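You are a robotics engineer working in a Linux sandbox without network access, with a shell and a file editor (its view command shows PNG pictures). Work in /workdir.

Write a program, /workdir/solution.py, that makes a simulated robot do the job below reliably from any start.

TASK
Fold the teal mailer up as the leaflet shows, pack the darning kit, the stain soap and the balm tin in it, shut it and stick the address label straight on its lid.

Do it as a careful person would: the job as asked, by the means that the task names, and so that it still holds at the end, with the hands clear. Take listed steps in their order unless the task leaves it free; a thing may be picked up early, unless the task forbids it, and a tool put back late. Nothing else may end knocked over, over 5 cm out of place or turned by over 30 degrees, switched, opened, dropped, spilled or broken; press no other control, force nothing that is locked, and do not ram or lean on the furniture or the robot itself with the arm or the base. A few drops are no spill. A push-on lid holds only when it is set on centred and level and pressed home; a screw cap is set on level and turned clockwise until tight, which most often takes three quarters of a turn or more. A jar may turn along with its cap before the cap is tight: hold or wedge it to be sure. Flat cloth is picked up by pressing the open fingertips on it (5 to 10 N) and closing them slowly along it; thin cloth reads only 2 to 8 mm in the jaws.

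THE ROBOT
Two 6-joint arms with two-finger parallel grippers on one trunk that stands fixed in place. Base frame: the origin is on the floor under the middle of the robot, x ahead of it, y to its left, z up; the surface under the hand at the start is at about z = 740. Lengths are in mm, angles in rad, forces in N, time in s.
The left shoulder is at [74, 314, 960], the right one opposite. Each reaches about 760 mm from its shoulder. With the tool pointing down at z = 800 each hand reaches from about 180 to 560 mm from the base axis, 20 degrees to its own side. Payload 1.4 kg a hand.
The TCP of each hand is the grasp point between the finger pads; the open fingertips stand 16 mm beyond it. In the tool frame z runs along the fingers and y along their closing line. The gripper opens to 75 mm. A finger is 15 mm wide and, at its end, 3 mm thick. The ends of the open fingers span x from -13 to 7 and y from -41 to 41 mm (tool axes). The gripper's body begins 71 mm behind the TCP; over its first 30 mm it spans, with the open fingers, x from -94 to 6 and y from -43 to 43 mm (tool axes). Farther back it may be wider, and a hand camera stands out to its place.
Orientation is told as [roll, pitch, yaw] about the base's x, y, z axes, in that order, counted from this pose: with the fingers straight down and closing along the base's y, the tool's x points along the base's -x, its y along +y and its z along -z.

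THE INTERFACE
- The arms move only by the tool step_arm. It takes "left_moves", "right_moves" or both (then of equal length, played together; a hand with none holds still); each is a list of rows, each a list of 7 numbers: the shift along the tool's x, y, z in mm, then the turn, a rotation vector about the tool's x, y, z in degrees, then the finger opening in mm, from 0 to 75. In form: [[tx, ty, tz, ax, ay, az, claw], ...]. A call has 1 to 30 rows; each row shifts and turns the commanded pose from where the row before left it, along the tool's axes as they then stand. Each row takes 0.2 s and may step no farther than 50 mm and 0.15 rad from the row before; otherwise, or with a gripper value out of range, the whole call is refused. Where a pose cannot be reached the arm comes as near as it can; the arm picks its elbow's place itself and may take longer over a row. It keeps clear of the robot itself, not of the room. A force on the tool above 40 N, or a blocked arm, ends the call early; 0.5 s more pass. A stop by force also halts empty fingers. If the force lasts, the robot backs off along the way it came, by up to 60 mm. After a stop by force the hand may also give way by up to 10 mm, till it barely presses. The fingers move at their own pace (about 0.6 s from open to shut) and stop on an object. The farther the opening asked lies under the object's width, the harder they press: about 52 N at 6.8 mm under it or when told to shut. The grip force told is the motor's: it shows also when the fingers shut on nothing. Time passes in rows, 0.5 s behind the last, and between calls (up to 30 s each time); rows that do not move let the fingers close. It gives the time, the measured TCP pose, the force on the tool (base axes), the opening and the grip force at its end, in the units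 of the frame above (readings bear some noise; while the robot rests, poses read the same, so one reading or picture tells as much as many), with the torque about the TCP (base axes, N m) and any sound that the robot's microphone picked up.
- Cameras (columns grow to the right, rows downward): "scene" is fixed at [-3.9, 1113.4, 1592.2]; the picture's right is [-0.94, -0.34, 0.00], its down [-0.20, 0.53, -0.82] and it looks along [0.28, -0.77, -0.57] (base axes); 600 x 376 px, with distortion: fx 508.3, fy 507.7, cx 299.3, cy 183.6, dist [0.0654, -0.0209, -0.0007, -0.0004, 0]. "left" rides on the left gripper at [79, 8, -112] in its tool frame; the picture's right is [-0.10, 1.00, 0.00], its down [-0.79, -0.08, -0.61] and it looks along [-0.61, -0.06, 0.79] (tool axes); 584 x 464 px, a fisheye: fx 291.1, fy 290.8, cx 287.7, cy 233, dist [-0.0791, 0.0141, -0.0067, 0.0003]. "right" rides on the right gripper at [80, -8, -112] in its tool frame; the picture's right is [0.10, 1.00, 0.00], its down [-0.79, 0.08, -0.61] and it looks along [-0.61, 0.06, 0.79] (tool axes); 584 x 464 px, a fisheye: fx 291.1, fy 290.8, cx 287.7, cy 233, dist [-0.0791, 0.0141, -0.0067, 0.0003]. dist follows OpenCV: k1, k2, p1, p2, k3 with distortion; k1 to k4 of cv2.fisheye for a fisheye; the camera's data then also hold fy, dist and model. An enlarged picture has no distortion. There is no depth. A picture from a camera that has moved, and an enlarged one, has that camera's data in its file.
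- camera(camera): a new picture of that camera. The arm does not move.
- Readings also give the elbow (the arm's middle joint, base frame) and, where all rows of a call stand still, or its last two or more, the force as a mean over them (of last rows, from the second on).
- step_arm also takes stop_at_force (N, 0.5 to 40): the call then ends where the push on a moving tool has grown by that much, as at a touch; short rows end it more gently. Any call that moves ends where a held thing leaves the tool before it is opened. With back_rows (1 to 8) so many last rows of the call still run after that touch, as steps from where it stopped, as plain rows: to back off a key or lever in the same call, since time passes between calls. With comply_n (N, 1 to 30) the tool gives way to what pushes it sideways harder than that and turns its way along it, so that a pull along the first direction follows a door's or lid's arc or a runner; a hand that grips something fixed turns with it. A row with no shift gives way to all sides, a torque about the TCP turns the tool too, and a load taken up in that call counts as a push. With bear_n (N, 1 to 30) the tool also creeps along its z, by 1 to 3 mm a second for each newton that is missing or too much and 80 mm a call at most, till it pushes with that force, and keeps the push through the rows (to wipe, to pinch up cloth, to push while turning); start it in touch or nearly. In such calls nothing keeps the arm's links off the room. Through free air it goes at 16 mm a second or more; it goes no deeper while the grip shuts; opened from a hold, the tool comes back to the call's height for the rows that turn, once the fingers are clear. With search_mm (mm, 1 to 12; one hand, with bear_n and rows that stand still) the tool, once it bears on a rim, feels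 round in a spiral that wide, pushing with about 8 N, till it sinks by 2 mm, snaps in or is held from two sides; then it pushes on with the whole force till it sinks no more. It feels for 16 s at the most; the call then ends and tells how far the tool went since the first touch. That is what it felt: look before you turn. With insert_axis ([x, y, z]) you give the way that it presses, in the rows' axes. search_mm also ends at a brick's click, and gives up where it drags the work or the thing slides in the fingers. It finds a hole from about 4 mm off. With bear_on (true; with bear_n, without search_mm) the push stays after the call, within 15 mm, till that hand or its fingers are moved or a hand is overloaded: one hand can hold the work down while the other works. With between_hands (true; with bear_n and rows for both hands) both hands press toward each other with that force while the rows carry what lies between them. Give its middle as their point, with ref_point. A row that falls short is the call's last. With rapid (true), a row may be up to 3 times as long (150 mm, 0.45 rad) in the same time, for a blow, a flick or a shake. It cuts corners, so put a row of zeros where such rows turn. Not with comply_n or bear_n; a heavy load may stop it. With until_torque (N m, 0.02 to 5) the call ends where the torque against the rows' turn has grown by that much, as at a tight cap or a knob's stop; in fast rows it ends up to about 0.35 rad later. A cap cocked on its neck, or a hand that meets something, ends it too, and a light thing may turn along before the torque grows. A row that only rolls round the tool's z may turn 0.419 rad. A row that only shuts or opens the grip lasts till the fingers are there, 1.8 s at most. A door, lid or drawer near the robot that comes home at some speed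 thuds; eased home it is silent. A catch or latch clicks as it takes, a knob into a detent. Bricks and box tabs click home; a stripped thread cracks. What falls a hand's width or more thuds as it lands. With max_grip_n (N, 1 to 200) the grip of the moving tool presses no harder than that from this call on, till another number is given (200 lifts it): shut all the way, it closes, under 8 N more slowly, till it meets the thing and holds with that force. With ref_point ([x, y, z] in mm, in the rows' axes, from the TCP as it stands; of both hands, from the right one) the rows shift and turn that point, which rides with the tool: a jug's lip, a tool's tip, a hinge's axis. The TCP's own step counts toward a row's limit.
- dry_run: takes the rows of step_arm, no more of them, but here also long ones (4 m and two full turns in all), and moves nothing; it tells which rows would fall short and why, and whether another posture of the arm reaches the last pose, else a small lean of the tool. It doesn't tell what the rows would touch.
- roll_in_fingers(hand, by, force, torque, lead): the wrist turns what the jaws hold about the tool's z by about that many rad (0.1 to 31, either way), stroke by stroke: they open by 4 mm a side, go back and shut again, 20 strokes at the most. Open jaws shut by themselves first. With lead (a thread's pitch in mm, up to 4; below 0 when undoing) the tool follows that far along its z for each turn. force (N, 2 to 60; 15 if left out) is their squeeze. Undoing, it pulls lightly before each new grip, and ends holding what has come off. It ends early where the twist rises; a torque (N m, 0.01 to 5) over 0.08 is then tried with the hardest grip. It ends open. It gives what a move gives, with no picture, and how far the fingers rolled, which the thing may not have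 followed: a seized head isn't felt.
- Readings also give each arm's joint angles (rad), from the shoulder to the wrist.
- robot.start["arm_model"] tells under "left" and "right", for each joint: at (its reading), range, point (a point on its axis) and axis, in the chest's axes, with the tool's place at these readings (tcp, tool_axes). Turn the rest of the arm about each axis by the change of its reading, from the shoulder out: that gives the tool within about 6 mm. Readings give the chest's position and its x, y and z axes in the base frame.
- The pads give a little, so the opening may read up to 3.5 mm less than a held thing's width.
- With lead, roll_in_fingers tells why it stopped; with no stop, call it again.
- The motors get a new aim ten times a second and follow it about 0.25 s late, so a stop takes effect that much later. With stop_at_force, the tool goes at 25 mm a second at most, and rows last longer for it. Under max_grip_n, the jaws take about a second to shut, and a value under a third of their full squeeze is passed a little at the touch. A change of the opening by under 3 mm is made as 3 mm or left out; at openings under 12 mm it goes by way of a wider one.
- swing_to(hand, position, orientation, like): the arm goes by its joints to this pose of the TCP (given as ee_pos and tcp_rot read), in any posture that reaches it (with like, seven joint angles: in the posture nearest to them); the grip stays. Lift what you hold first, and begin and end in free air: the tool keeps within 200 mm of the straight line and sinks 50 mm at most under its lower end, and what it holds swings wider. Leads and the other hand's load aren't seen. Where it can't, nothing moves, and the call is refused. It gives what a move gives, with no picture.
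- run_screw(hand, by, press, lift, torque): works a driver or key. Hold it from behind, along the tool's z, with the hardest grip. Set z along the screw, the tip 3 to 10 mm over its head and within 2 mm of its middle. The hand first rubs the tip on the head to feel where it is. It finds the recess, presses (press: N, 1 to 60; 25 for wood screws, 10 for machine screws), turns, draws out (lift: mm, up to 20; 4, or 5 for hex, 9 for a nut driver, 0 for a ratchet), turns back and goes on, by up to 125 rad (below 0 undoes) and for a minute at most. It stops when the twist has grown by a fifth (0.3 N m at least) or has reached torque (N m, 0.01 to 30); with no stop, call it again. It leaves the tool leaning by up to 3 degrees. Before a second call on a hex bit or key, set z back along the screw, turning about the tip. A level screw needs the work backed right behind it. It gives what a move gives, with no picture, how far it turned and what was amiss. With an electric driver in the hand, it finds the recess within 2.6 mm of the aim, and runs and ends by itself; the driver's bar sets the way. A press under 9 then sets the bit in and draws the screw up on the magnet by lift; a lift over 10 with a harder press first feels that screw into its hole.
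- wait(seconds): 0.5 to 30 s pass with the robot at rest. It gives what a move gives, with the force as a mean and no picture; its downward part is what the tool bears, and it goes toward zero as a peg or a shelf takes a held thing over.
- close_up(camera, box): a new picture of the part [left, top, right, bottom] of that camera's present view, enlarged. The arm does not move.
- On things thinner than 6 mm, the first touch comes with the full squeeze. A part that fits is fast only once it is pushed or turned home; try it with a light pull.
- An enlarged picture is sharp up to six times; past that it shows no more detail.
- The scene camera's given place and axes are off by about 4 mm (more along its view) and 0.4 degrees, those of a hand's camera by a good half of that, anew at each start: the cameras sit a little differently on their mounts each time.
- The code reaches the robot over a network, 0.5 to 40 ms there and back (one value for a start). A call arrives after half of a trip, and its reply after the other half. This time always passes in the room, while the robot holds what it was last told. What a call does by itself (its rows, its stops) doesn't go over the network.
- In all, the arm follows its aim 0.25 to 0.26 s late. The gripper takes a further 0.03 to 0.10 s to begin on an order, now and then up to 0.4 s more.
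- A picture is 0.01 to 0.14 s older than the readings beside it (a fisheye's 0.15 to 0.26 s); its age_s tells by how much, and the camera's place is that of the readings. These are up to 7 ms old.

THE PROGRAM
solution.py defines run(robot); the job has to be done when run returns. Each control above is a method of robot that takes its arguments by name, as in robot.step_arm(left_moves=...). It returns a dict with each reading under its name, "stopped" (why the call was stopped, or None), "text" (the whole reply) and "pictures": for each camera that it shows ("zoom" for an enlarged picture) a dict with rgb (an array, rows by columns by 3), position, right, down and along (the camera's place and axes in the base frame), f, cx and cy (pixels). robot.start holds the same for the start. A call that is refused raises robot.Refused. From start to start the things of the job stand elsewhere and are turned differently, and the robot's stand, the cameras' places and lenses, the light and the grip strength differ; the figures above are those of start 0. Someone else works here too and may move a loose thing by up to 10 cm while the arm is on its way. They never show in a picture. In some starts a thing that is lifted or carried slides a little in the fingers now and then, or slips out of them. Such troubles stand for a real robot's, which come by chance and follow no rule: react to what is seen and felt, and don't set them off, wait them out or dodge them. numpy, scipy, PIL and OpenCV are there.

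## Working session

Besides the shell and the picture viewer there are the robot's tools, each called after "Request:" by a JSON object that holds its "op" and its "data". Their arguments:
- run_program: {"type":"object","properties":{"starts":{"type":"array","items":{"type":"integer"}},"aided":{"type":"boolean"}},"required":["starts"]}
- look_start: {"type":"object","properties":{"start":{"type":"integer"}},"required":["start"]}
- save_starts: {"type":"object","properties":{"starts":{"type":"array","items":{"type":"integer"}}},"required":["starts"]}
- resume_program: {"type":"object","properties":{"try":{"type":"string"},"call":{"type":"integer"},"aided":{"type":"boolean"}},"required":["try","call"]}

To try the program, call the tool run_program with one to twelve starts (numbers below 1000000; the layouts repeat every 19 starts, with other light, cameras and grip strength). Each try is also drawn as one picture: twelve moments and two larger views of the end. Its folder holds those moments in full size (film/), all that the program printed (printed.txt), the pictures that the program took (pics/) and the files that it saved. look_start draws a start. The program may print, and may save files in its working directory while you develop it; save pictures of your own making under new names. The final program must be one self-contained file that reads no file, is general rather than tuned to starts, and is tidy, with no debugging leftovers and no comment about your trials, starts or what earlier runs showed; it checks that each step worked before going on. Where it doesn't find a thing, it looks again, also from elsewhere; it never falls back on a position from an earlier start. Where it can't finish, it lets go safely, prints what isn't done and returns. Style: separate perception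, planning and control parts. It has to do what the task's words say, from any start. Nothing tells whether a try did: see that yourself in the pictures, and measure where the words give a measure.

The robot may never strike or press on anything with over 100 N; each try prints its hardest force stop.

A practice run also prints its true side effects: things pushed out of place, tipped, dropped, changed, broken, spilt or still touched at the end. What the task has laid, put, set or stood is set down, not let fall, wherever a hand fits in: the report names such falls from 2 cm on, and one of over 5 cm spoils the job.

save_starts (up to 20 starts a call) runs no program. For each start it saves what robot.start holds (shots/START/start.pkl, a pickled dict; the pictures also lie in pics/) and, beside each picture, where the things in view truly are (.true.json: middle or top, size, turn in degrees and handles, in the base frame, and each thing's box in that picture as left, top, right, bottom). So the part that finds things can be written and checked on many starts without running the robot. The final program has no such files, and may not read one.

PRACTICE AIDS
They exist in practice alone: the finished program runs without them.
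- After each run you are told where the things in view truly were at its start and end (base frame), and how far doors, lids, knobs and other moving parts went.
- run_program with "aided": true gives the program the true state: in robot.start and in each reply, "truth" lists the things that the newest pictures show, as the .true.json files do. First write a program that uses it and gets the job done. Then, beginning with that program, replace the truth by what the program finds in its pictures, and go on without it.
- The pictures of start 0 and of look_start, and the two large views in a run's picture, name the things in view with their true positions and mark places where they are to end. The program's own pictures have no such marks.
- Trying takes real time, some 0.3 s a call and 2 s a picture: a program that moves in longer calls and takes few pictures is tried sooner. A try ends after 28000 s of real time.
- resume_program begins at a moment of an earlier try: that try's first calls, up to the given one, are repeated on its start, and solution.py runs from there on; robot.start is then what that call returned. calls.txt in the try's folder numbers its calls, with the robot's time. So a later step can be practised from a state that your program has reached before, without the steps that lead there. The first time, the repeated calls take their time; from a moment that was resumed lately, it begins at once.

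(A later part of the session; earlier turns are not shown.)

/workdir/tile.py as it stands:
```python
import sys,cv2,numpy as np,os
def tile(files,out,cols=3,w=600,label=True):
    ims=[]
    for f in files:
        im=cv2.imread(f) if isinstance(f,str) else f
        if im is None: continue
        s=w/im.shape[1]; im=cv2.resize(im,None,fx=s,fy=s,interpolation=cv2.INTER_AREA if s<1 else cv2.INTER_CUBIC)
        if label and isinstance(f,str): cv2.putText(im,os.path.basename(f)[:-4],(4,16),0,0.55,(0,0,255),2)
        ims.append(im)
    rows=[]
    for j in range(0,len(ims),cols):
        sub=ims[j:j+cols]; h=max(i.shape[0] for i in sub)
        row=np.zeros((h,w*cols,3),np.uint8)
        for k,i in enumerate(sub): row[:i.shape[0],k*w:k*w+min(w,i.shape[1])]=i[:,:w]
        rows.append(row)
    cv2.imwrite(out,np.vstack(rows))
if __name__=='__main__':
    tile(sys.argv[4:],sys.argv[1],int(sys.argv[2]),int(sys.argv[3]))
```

Request:
{"op": "run_program", "data": {"starts": [132,133,134,135,136,137]}}

```text
start 132: the program ran to its end; ended at 919 s after 434 calls; force stops 0; side effects: none; picture: runs/152_start132/film.png
truly, at the start (base frame, mm): teal mailer middle [269.0, 0.0, 741.0], turned -105.0 degrees; darning kit middle [356.0, 402.0, 748.0], turned 150.0 degrees; teal mailer inside top [273.0, -1.0, 743.0], turned -105.0 degrees; stain soap middle [291.0, 297.0, 748.0], turned 157.0 degrees; balm tin middle [416.0, 283.0, 748.0], turned 138.0 degrees; address label middle [296.0, -418.0, 815.0], turned -76.0 degrees; teal mailer left inner wall middle [324.0, 205.0, 741.0], turned to 0.0 degrees (shut 90.0, open 0.0); teal mailer left wall top middle [315.0, 169.0, 741.0], turned to 0.0 degrees (shut 90.0, open 0.0); teal mailer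 left outer wall middle [305.0, 133.0, 741.0], turned to 0.0 degrees (shut 90.0, open 0.0); teal mailer left front ear middle [209.0, 150.0, 741.0], turned to -0.0 degrees (shut 90.0, open 0.0); teal mailer back wall middle [364.0, -25.0, 741.0], turned to -0.0 degrees (shut 90.0, open 0.0); teal mailer left back ear middle [396.0, 99.0, 741.0], turned to 0.0 degrees (shut 90.0, open 0.0); teal mailer right outer wall middle [233.0, -132.0, 741.0], turned to 0.0 degrees (shut 90.0, open 0.0); teal mailer front wall middle [175.0, 26.0, 741.0], turned to 0.0 degrees (shut 90.0, open 0.0); teal mailer right back ear middle [328.0, -149.0, 741.0], turned to 0.0 degrees (shut 90.0, open 0.0); teal mailer right front ear middle [142.0, -98.0, 741.0], turned to -0.0 degrees (shut 90.0, open 0.0)
truly, at the end (base frame, mm): teal mailer middle [389.0, 44.0, 741.0], turned -90.0 degrees; stain soap middle [386.0, -6.0, 751.0], turned 179.0 degrees; balm tin middle [393.0, 39.0, 751.0], turned 76.0 degrees; address label middle [386.0, 38.0, 809.0], turned -89.0 degrees; label feeder middle [333.0, -409.0, 777.0], turned -76.0 degrees; teal mailer left wall top middle [389.0, 144.0, 809.0], turned to 92.2 degrees (shut 90.0, open 0.0); teal mailer left front ear middle [353.0, 144.0, 775.0], turned to 89.6 degrees (shut 90.0, open 0.0); teal mailer left outer wall middle [389.0, 148.0, 776.0], turned to 89.6 degrees (shut 90.0, open 0.0); teal mailer left inner wall middle [389.0, 141.0, 776.0], turned to 87.2 degrees (shut 90.0, open 0.0); teal mailer lid middle [389.0, 44.0, 807.0], turned to 91.2 degrees (shut 90.0, open 0.0); teal mailer front wall middle [325.0, 44.0, 775.0], turned to 89.4 degrees (shut 90.0, open 0.0); teal mailer tuck flap middle [328.0, 44.0, 774.0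], turned to 88.4 degrees (shut 90.0, open 0.0); teal mailer right wall top middle [390.0, -56.0, 809.0], turned to 91.7 degrees (shut 90.0, open 0.0); teal mailer right front ear middle [354.0, -56.0, 775.0], turned to 89.6 degrees (shut 90.0, open 0.0); teal mailer right outer wall middle [390.0, -59.0, 776.0], turned to 89.6 degrees (shut 90.0, open 0.0); teal mailer right inner wall middle [390.0, -52.0, 776.0], turned to 87.7 degrees (shut 90.0, open 0.0)
truly, parts that move: teal mailer left inner wall turns from 90 (shut) to 0 (open) degrees: 0 at the start, 0 to 107.3 on the way, 87.2 at the end; teal mailer left wall top turns from 90 (shut) to 0 (open) degrees: 0 at the start, 0 to 97.9 on the way, 92.2 at the end; teal mailer left outer wall turns from 90 (shut) to 0 (open) degrees: 0 at the start, -0.1 to 90.4 on the way, 89.6 at the end; teal mailer left front ear turns from 90 (shut) to 0 (open) degrees: -0 at the start, -0 to 149.1 on the way, 89.6 at the end; teal mailer back wall turns from 90 (shut) to 0 (open) degrees: -0 at the start, -0 to 161.8 on the way, 90.9 at the end; teal mailer left back ear turns from 90 (shut) to 0 (open) degrees: 0 at the start, -77.1 to 151.8 on the way, 89.6 at the end; teal mailer right outer wall turns from 90 (shut) to 0 (open) degrees: 0 at the start, -1.3 to 90.4 on the way, 89.6 at the end; teal mailer front wall turns from 90 (shut) to 0 (open) degrees: 0 at the start, 0 to 89.5 on the way, 89.4 at the end
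The mailer is folded, packed, shut and labelled.

start 133: the program ran to its end; ended at 867 s after 405 calls; force stops 0; side effects: none; picture: runs/152_start133/film.png
truly, at the start (base frame, mm): teal mailer middle [302.0, 48.0, 741.0], turned -87.0 degrees; darning kit middle [521.0, 262.0, 748.0], turned 8.0 degrees; teal mailer inside top [306.0, 48.0, 743.0], turned -87.0 degrees; stain soap middle [571.0, 349.0, 748.0], turned -33.0 degrees; balm tin middle [439.0, 378.0, 748.0], turned -126.0 degrees; address label middle [393.0, -392.0, 815.0], turned -81.0 degrees; teal mailer right outer wall middle [308.0, -89.0, 741.0], turned to 0.0 degrees (shut 90.0, open 0.0); teal mailer right front ear middle [211.0, -85.0, 741.0], turned to -0.0 degrees (shut 90.0, open 0.0); teal mailer right wall top middle [310.0, -127.0, 741.0], turned to 0.0 degrees (shut 90.0, open 0.0); teal mailer front wall middle [204.0, 43.0, 741.0], turned to 0.0 degrees (shut 90.0, open 0.0); teal mailer right inner wall middle [311.0, -163.0, 741.0], turned to 0.0 degrees (shut 90.0, open 0.0); teal mailer right back ear middle [404.0, -76.0, 741.0], turned to 0.0 degrees (shut 90.0, open 0.0); teal mailer left inner wall middle [292.0, 259.0, 741.0], turned to 0.0 degrees (shut 90.0, open 0.0); teal mailer left wall top middle [293.0, 223.0, 741.0], turned to 0.0 degrees (shut 90.0, open 0.0); teal mailer left outer wall middle [295.0, 185.0, 741.0], turned to 0.0 degrees (shut 90.0, open 0.0); teal mailer back wall middle [400.0, 53.0, 741.0], turned to -0.0 degrees (shut 90.0, open 0.0)
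truly, at the end (base frame, mm): teal mailer middle [399.0, 26.0, 741.0], turned -91.0 degrees; darning kit middle [400.0, 76.0, 751.0], turned -4.0 degrees; stain soap middle [389.0, -19.0, 751.0], turned -1.0 degrees; address label middle [400.0, 26.0, 809.0], turned -90.0 degrees; label feeder middle [430.0, -386.0, 777.0], turned -81.0 degrees; teal mailer left wall top middle [400.0, 126.0, 810.0], turned to 88.3 degrees (shut 90.0, open 0.0); teal mailer left front ear middle [365.0, 126.0, 775.0], turned to 89.6 degrees (shut 90.0, open 0.0); teal mailer left outer wall middle [400.0, 129.0, 776.0], turned to 89.6 degrees (shut 90.0, open 0.0); teal mailer left inner wall middle [400.0, 122.0, 776.0], turned to 91.1 degrees (shut 90.0, open 0.0); teal mailer left lid wing middle [401.0, 112.0, 782.0], turned to 102.4 degrees (shut 90.0, open 0.0); teal mailer right wall top middle [398.0, -74.0, 809.0], turned to 92.7 degrees (shut 90.0, open 0.0); teal mailer right front ear middle [363.0, -74.0, 775.0], turned to 89.6 degrees (shut 90.0, open 0.0); teal mailer right outer wall middle [398.0, -78.0, 776.0], turned to 89.6 degrees (shut 90.0, open 0.0); teal mailer right inner wall middle [398.0, -71.0, 776.0], turned to 86.7 degrees (shut 90.0, open 0.0); teal mailer right lid wing middle [399.0, -60.0, 782.0], turned to 103.2 degrees (shut 90.0, open 0.0); teal mailer front wall middle [335.0, 27.0, 775.0], turned to 89.3 degrees (shut 90.0, open 0.0)
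truly, parts that move: teal mailer right outer wall turns from 90 (shut) to 0 (open) degrees: 0 at the start, 0 to 90.4 on the way, 89.6 at the end; teal mailer right front ear turns from 90 (shut) to 0 (open) degrees: -0 at the start, -0 to 152.8 on the way, 89.6 at the end; teal mailer right wall top turns from 90 (shut) to 0 (open) degrees: 0 at the start, 0 to 97.7 on the way, 92.7 at the end; teal mailer front wall turns from 90 (shut) to 0 (open) degrees: 0 at the start, 0 to 89.6 on the way, 89.3 at the end; teal mailer right inner wall turns from 90 (shut) to 0 (open) degrees: 0 at the start, 0 to 109.3 on the way, 86.7 at the end; teal mailer right back ear turns from 90 (shut) to 0 (open) degrees: 0 at the start, -76.9 to 165 on the way, 89.8 at the end; teal mailer left inner wall turns from 90 (shut) to 0 (open) degrees: 0 at the start, 0 to 111.9 on the way, 91.1 at the end; teal mailer left wall top turns from 90 (shut) to 0 (open) degrees: 0 at the start, 0 to 97.8 on the way, 88.3 at the end
The mailer is folded, packed, shut and labelled.

start 134: the program ran to its end; ended at 881 s after 406 calls; force stops 0; side effects: none; picture: runs/152_start134/film.png
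truly, at the start (base frame, mm): teal mailer middle [378.0, 95.0, 741.0], turned -81.0 degrees; darning kit middle [455.0, 364.0, 748.0], turned -66.0 degrees; teal mailer inside top [382.0, 96.0, 743.0], turned -81.0 degrees; stain soap middle [536.0, 467.0, 748.0], turned 139.0 degrees; balm tin middle [682.0, 312.0, 748.0], turned -135.0 degrees; address label middle [549.0, -341.0, 815.0], turned -128.0 degrees; teal mailer right front ear middle [303.0, -47.0, 741.0], turned to -0.0 degrees (shut 90.0, open 0.0); teal mailer right outer wall middle [400.0, -40.0, 741.0], turned to 0.0 degrees (shut 90.0, open 0.0); teal mailer front wall middle [282.0, 80.0, 741.0], turned to 0.0 degrees (shut 90.0, open 0.0); teal mailer right wall top middle [405.0, -77.0, 741.0], turned to 0.0 degrees (shut 90.0, open 0.0); teal mailer right inner wall middle [411.0, -114.0, 741.0], turned to 0.0 degrees (shut 90.0, open 0.0); teal mailer left outer wall middle [357.0, 231.0, 741.0], turned to 0.0 degrees (shut 90.0, open 0.0); teal mailer left wall top middle [351.0, 268.0, 741.0], turned to 0.0 degrees (shut 90.0, open 0.0); teal mailer left front ear middle [263.0, 208.0, 741.0], turned to -0.0 degrees (shut 90.0, open 0.0); teal mailer left inner wall middle [345.0, 305.0, 741.0], turned to 0.0 degrees (shut 90.0, open 0.0); teal mailer left back ear middle [454.0, 238.0, 741.0], turned to 0.0 degrees (shut 90.0, open 0.0)
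truly, at the end (base frame, mm): teal mailer middle [391.0, 32.0, 741.0], turned -93.0 degrees; darning kit middle [394.0, 82.0, 751.0], turned -3.0 degrees; teal mailer inside top [395.0, 32.0, 743.0], turned -93.0 degrees; stain soap middle [387.0, -13.0, 751.0], turned 176.0 degrees; balm tin middle [397.0, 32.0, 751.0], turned 151.0 degrees; address label middle [391.0, 31.0, 809.0], turned -93.0 degrees; teal mailer left wall top middle [397.0, 132.0, 810.0], turned to 88.1 degrees (shut 90.0, open 0.0); teal mailer left front ear middle [361.0, 134.0, 775.0], turned to 89.6 degrees (shut 90.0, open 0.0); teal mailer left outer wall middle [397.0, 135.0, 776.0], turned to 89.6 degrees (shut 90.0, open 0.0); teal mailer left inner wall middle [396.0, 128.0, 776.0], turned to 91.3 degrees (shut 90.0, open 0.0); teal mailer left lid wing middle [396.0, 118.0, 782.0], turned to 102.5 degrees (shut 90.0, open 0.0); label feeder middle [579.0, -364.0, 777.0], turned -128.0 degrees; teal mailer left back ear middle [431.0, 130.0, 774.0], turned to 89.6 degrees (shut 90.0, open 0.0); teal mailer right wall top middle [386.0, -68.0, 809.0], turned to 91.4 degrees (shut 90.0, open 0.0); teal mailer right front ear middle [351.0, -66.0, 775.0], turned to 89.6 degrees (shut 90.0, open 0.0); teal mailer right outer wall middle [386.0, -71.0, 776.0], turned to 89.6 degrees (shut 90.0, open 0.0)
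truly, parts that move: teal mailer right front ear turns from 90 (shut) to 0 (open) degrees: -0 at the start, -0 to 154.1 on the way, 89.6 at the end; teal mailer right outer wall turns from 90 (shut) to 0 (open) degrees: 0 at the start, -0.7 to 90.4 on the way, 89.6 at the end; teal mailer front wall turns from 90 (shut) to 0 (open) degrees: 0 at the start, 0 to 89.5 on the way, 89.3 at the end; teal mailer right wall top turns from 90 (shut) to 0 (open) degrees: 0 at the start, 0 to 98.1 on the way, 91.4 at the end; teal mailer right inner wall turns from 90 (shut) to 0 (open) degrees: 0 at the start, 0 to 109.5 on the way, 88 at the end; teal mailer left outer wall turns from 90 (shut) to 0 (open) degrees: 0 at the start, -0.2 to 90.4 on the way, 89.6 at the end; teal mailer left wall top turns from 90 (shut) to 0 (open) degrees: 0 at the start, 0 to 98.1 on the way, 88.1 at the end; teal mailer left front ear turns from 90 (shut) to 0 (open) degrees: -0 at the start, -0 to 156.8 on the way, 89.6 at the end
The mailer is folded, packed, shut and labelled.

start 135: the program ran to its end; ended at 892 s after 419 calls; force stops 0; side effects: none; picture: runs/152_start135/film.png
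truly, at the start (base frame, mm): teal mailer middle [359.0, -86.0, 741.0], turned -110.0 degrees; darning kit middle [420.0, 381.0, 748.0], turned 124.0 degrees; teal mailer inside top [363.0, -87.0, 743.0], turned -110.0 degrees; stain soap middle [612.0, 243.0, 748.0], turned 100.0 degrees; balm tin middle [288.0, 271.0, 748.0], turned 31.0 degrees; address label middle [436.0, -468.0, 815.0], turned -112.0 degrees; teal mailer front wall middle [268.0, -52.0, 741.0], turned to 0.0 degrees (shut 90.0, open 0.0); teal mailer right outer wall middle [311.0, -215.0, 741.0], turned to 0.0 degrees (shut 90.0, open 0.0); teal mailer right front ear middle [224.0, -173.0, 741.0], turned to -0.0 degrees (shut 90.0, open 0.0); teal mailer left inner wall middle [433.0, 112.0, 741.0], turned to 0.0 degrees (shut 90.0, open 0.0); teal mailer right wall top middle [298.0, -250.0, 741.0], turned to 0.0 degrees (shut 90.0, open 0.0); teal mailer left front ear middle [314.0, 69.0, 741.0], turned to -0.0 degrees (shut 90.0, open 0.0); teal mailer back wall middle [451.0, -120.0, 741.0], turned to -0.0 degrees (shut 90.0, open 0.0); teal mailer left wall top middle [420.0, 78.0, 741.0], turned to 0.0 degrees (shut 90.0, open 0.0); teal mailer right back ear middle [405.0, -240.0, 741.0], turned to 0.0 degrees (shut 90.0, open 0.0); teal mailer right inner wall middle [285.0, -284.0, 741.0], turned to 0.0 degrees (shut 90.0, open 0.0)
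truly, at the end (base frame, mm): teal mailer middle [399.0, 18.0, 741.0], turned -93.0 degrees; stain soap middle [394.0, -27.0, 751.0], turned 180.0 degrees; address label middle [403.0, 17.0, 809.0], turned -92.0 degrees; label feeder middle [471.0, -482.0, 777.0], turned -112.0 degrees; teal mailer left wall top middle [405.0, 118.0, 809.0], turned to 91.9 degrees (shut 90.0, open 0.0); teal mailer left front ear middle [369.0, 120.0, 775.0], turned to 89.6 degrees (shut 90.0, open 0.0); teal mailer left outer wall middle [405.0, 121.0, 776.0], turned to 89.6 degrees (shut 90.0, open 0.0); teal mailer left inner wall middle [405.0, 114.0, 776.0], turned to 87.5 degrees (shut 90.0, open 0.0); teal mailer left lid wing middle [404.0, 104.0, 782.0], turned to 102.5 degrees (shut 90.0, open 0.0); teal mailer right wall top middle [394.0, -82.0, 809.0], turned to 93.2 degrees (shut 90.0, open 0.0); teal mailer right outer wall middle [394.0, -86.0, 776.0], turned to 89.6 degrees (shut 90.0, open 0.0); teal mailer right inner wall middle [394.0, -78.0, 776.0], turned to 86.2 degrees (shut 90.0, open 0.0); teal mailer right lid wing middle [395.0, -68.0, 782.0], turned to 103.2 degrees (shut 90.0, open 0.0); teal mailer front wall middle [335.0, 21.0, 775.0], turned to 89.3 degrees (shut 90.0, open 0.0); teal mailer tuck flap middle [338.0, 21.0, 774.0], turned to 88.5 degrees (shut 90.0, open 0.0); teal mailer lid middle [400.0, 18.0, 807.0], turned to 91.1 degrees (shut 90.0, open 0.0)
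truly, parts that move: teal mailer front wall turns from 90 (shut) to 0 (open) degrees: 0 at the start, 0 to 89.6 on the way, 89.3 at the end; teal mailer right outer wall turns from 90 (shut) to 0 (open) degrees: 0 at the start, -1.5 to 90.4 on the way, 89.6 at the end; teal mailer right front ear turns from 90 (shut) to 0 (open) degrees: -0 at the start, -0 to 150.9 on the way, 89.6 at the end; teal mailer left inner wall turns from 90 (shut) to 0 (open) degrees: 0 at the start, 0 to 105.5 on the way, 87.5 at the end; teal mailer right wall top turns from 90 (shut) to 0 (open) degrees: 0 at the start, 0 to 97.9 on the way, 93.2 at the end; teal mailer left front ear turns from 90 (shut) to 0 (open) degrees: -0 at the start, -0 to 157.3 on the way, 89.6 at the end; teal mailer back wall turns from 90 (shut) to 0 (open) degrees: -0 at the start, -0 to 161.8 on the way, 91 at the end; teal mailer left wall top turns from 90 (shut) to 0 (open) degrees: 0 at the start, 0 to 98 on the way, 91.9 at the end
The mailer is folded, packed, shut and labelled.

start 136: the program ran to its end; ended at 896 s after 425 calls; force stops 0; side effects: none; picture: runs/152_start136/film.png
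truly, at the start (base frame, mm): teal mailer middle [234.0, -29.0, 741.0], turned -102.0 degrees; darning kit middle [418.0, 192.0, 748.0], turned -132.0 degrees; teal mailer inside top [238.0, -30.0, 743.0], turned -102.0 degrees; stain soap middle [255.0, 275.0, 748.0], turned -137.0 degrees; balm tin middle [379.0, 354.0, 748.0], turned 83.0 degrees; address label middle [465.0, -410.0, 815.0], turned -82.0 degrees; teal mailer left inner wall middle [278.0, 178.0, 741.0], turned to 0.0 degrees (shut 90.0, open 0.0); teal mailer back wall middle [331.0, -49.0, 741.0], turned to -0.0 degrees (shut 90.0, open 0.0); teal mailer right outer wall middle [206.0, -163.0, 741.0], turned to 0.0 degrees (shut 90.0, open 0.0); teal mailer right back ear middle [303.0, -175.0, 741.0], turned to 0.0 degrees (shut 90.0, open 0.0); teal mailer left wall top middle [270.0, 142.0, 741.0], turned to 0.0 degrees (shut 90.0, open 0.0); teal mailer right wall top middle [198.0, -200.0, 741.0], turned to 0.0 degrees (shut 90.0, open 0.0); teal mailer front wall middle [139.0, -9.0, 741.0], turned to 0.0 degrees (shut 90.0, open 0.0); teal mailer left outer wall middle [263.0, 106.0, 741.0], turned to 0.0 degrees (shut 90.0, open 0.0); teal mailer left back ear middle [356.0, 77.0, 741.0], turned to 0.0 degrees (shut 90.0, open 0.0); teal mailer lid middle [425.0, -69.0, 741.0], turned to -0.0 degrees (shut 90.0, open 0.0)
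truly, at the end (base frame, mm): teal mailer middle [400.0, 40.0, 741.0], turned -91.0 degrees; darning kit middle [399.0, 91.0, 751.0], turned 177.0 degrees; teal mailer inside top [404.0, 40.0, 743.0], turned -91.0 degrees; balm tin middle [403.0, 40.0, 751.0], turned 17.0 degrees; address label middle [401.0, 40.0, 809.0], turned -89.0 degrees; label feeder middle [503.0, -405.0, 777.0], turned -82.0 degrees; teal mailer left wall top middle [401.0, 140.0, 809.0], turned to 91.7 degrees (shut 90.0, open 0.0); teal mailer left front ear middle [366.0, 140.0, 775.0], turned to 89.6 degrees (shut 90.0, open 0.0); teal mailer left outer wall middle [401.0, 143.0, 776.0], turned to 89.6 degrees (shut 90.0, open 0.0); teal mailer left inner wall middle [401.0, 136.0, 776.0], turned to 87.7 degrees (shut 90.0, open 0.0); teal mailer left lid wing middle [402.0, 126.0, 782.0], turned to 102.4 degrees (shut 90.0, open 0.0); teal mailer left back ear middle [436.0, 139.0, 774.0], turned to 89.6 degrees (shut 90.0, open 0.0); teal mailer right wall top middle [399.0, -61.0, 809.0], turned to 92.3 degrees (shut 90.0, open 0.0); teal mailer right front ear middle [364.0, -60.0, 775.0], turned to 89.6 degrees (shut 90.0, open 0.0); teal mailer right outer wall middle [399.0, -64.0, 776.0], turned to 89.6 degrees (shut 90.0, open 0.0); teal mailer front wall middle [336.0, 40.0, 775.0], turned to 89.4 degrees (shut 90.0, open 0.0)
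truly, parts that move: teal mailer left inner wall turns from 90 (shut) to 0 (open) degrees: 0 at the start, 0 to 110.9 on the way, 87.7 at the end; teal mailer back wall turns from 90 (shut) to 0 (open) degrees: -0 at the start, -0 to 161.9 on the way, 90.9 at the end; teal mailer right outer wall turns from 90 (shut) to 0 (open) degrees: 0 at the start, -0.8 to 90 on the way, 89.6 at the end; teal mailer right back ear turns from 90 (shut) to 0 (open) degrees: 0 at the start, -77.1 to 162.3 on the way, 89.6 at the end; teal mailer left wall top turns from 90 (shut) to 0 (open) degrees: 0 at the start, 0 to 97.9 on the way, 91.7 at the end; teal mailer right wall top turns from 90 (shut) to 0 (open) degrees: 0 at the start, 0 to 97.9 on the way, 92.3 at the end; teal mailer front wall turns from 90 (shut) to 0 (open) degrees: 0 at the start, 0 to 89.5 on the way, 89.4 at the end; teal mailer left outer wall turns from 90 (shut) to 0 (open) degrees: 0 at the start, -0.1 to 90.4 on the way, 89.6 at the end
The mailer is folded, packed, shut and labelled.

start 137: the program ran to its end; ended at 891 s after 405 calls; force stops 0; side effects: none; picture: runs/152_start137/film.png
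truly, at the start (base frame, mm): teal mailer middle [416.0, 38.0, 741.0], turned -67.0 degrees; darning kit middle [591.0, 381.0, 748.0], turned -79.0 degrees; teal mailer inside top [420.0, 40.0, 743.0], turned -67.0 degrees; stain soap middle [446.0, 438.0, 748.0], turned -119.0 degrees; balm tin middle [291.0, 355.0, 748.0], turned 161.0 degrees; address label middle [555.0, -268.0, 815.0], turned -75.0 degrees; teal mailer front wall middle [326.0, 0.0, 741.0], turned to 0.0 degrees (shut 90.0, open 0.0); teal mailer right front ear middle [377.0, -118.0, 741.0], turned to -0.0 degrees (shut 90.0, open 0.0); teal mailer left inner wall middle [333.0, 233.0, 741.0], turned to 0.0 degrees (shut 90.0, open 0.0); teal mailer left front ear middle [277.0, 119.0, 741.0], turned to -0.0 degrees (shut 90.0, open 0.0); teal mailer left wall top middle [348.0, 199.0, 741.0], turned to 0.0 degrees (shut 90.0, open 0.0); teal mailer left outer wall middle [362.0, 165.0, 741.0], turned to 0.0 degrees (shut 90.0, open 0.0); teal mailer right outer wall middle [469.0, -88.0, 741.0], turned to 0.0 degrees (shut 90.0, open 0.0); teal mailer right wall top middle [484.0, -123.0, 741.0], turned to 0.0 degrees (shut 90.0, open 0.0); teal mailer left back ear middle [455.0, 195.0, 741.0], turned to 0.0 degrees (shut 90.0, open 0.0); teal mailer right inner wall middle [498.0, -156.0, 741.0], turned to 0.0 degrees (shut 90.0, open 0.0)
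truly, at the end (base frame, mm): teal mailer middle [394.0, 22.0, 741.0], turned -93.0 degrees; darning kit middle [398.0, 72.0, 751.0], turned -8.0 degrees; balm tin middle [397.0, 20.0, 751.0], turned 32.0 degrees; address label middle [394.0, 22.0, 809.0], turned -93.0 degrees; teal mailer left wall top middle [399.0, 122.0, 809.0], turned to 91.9 degrees (shut 90.0, open 0.0); teal mailer left front ear middle [364.0, 124.0, 775.0], turned to 89.6 degrees (shut 90.0, open 0.0); teal mailer left outer wall middle [400.0, 125.0, 776.0], turned to 89.6 degrees (shut 90.0, open 0.0); teal mailer left inner wall middle [399.0, 118.0, 776.0], turned to 87.5 degrees (shut 90.0, open 0.0); teal mailer left lid wing middle [399.0, 108.0, 782.0], turned to 102.5 degrees (shut 90.0, open 0.0); teal mailer left back ear middle [434.0, 120.0, 774.0], turned to 89.6 degrees (shut 90.0, open 0.0); teal mailer right wall top middle [388.0, -78.0, 809.0], turned to 91.8 degrees (shut 90.0, open 0.0); teal mailer right front ear middle [353.0, -76.0, 775.0], turned to 89.6 degrees (shut 90.0, open 0.0); teal mailer right outer wall middle [388.0, -82.0, 776.0], turned to 89.6 degrees (shut 90.0, open 0.0); teal mailer right inner wall middle [389.0, -74.0, 776.0], turned to 87.6 degrees (shut 90.0, open 0.0); teal mailer right lid wing middle [390.0, -64.0, 782.0], turned to 103.2 degrees (shut 90.0, open 0.0); label feeder middle [591.0, -258.0, 777.0], turned -75.0 degrees
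truly, parts that move: teal mailer front wall turns from 90 (shut) to 0 (open) degrees: 0 at the start, 0 to 89.5 on the way, 89.3 at the end; teal mailer right front ear turns from 90 (shut) to 0 (open) degrees: -0 at the start, -0 to 153.3 on the way, 89.6 at the end; teal mailer left inner wall turns from 90 (shut) to 0 (open) degrees: 0 at the start, 0 to 111.8 on the way, 87.5 at the end; teal mailer left front ear turns from 90 (shut) to 0 (open) degrees: -0 at the start, -0 to 152.2 on the way, 89.6 at the end; teal mailer left wall top turns from 90 (shut) to 0 (open) degrees: 0 at the start, 0 to 98 on the way, 91.9 at the end; teal mailer left outer wall turns from 90 (shut) to 0 (open) degrees: 0 at the start, -0.1 to 90.4 on the way, 89.6 at the end; teal mailer right outer wall turns from 90 (shut) to 0 (open) degrees: 0 at the start, -0.5 to 90.4 on the way, 89.6 at the end; teal mailer right wall top turns from 90 (shut) to 0 (open) degrees: 0 at the start, 0 to 98 on the way, 91.8 at the end
The mailer is folded, packed, shut and labelled.
```

```bash
cd /workdir && cmp solution.py /tmp/final_v6.py && echo same && python3 check.py 152
```

```text
same
```

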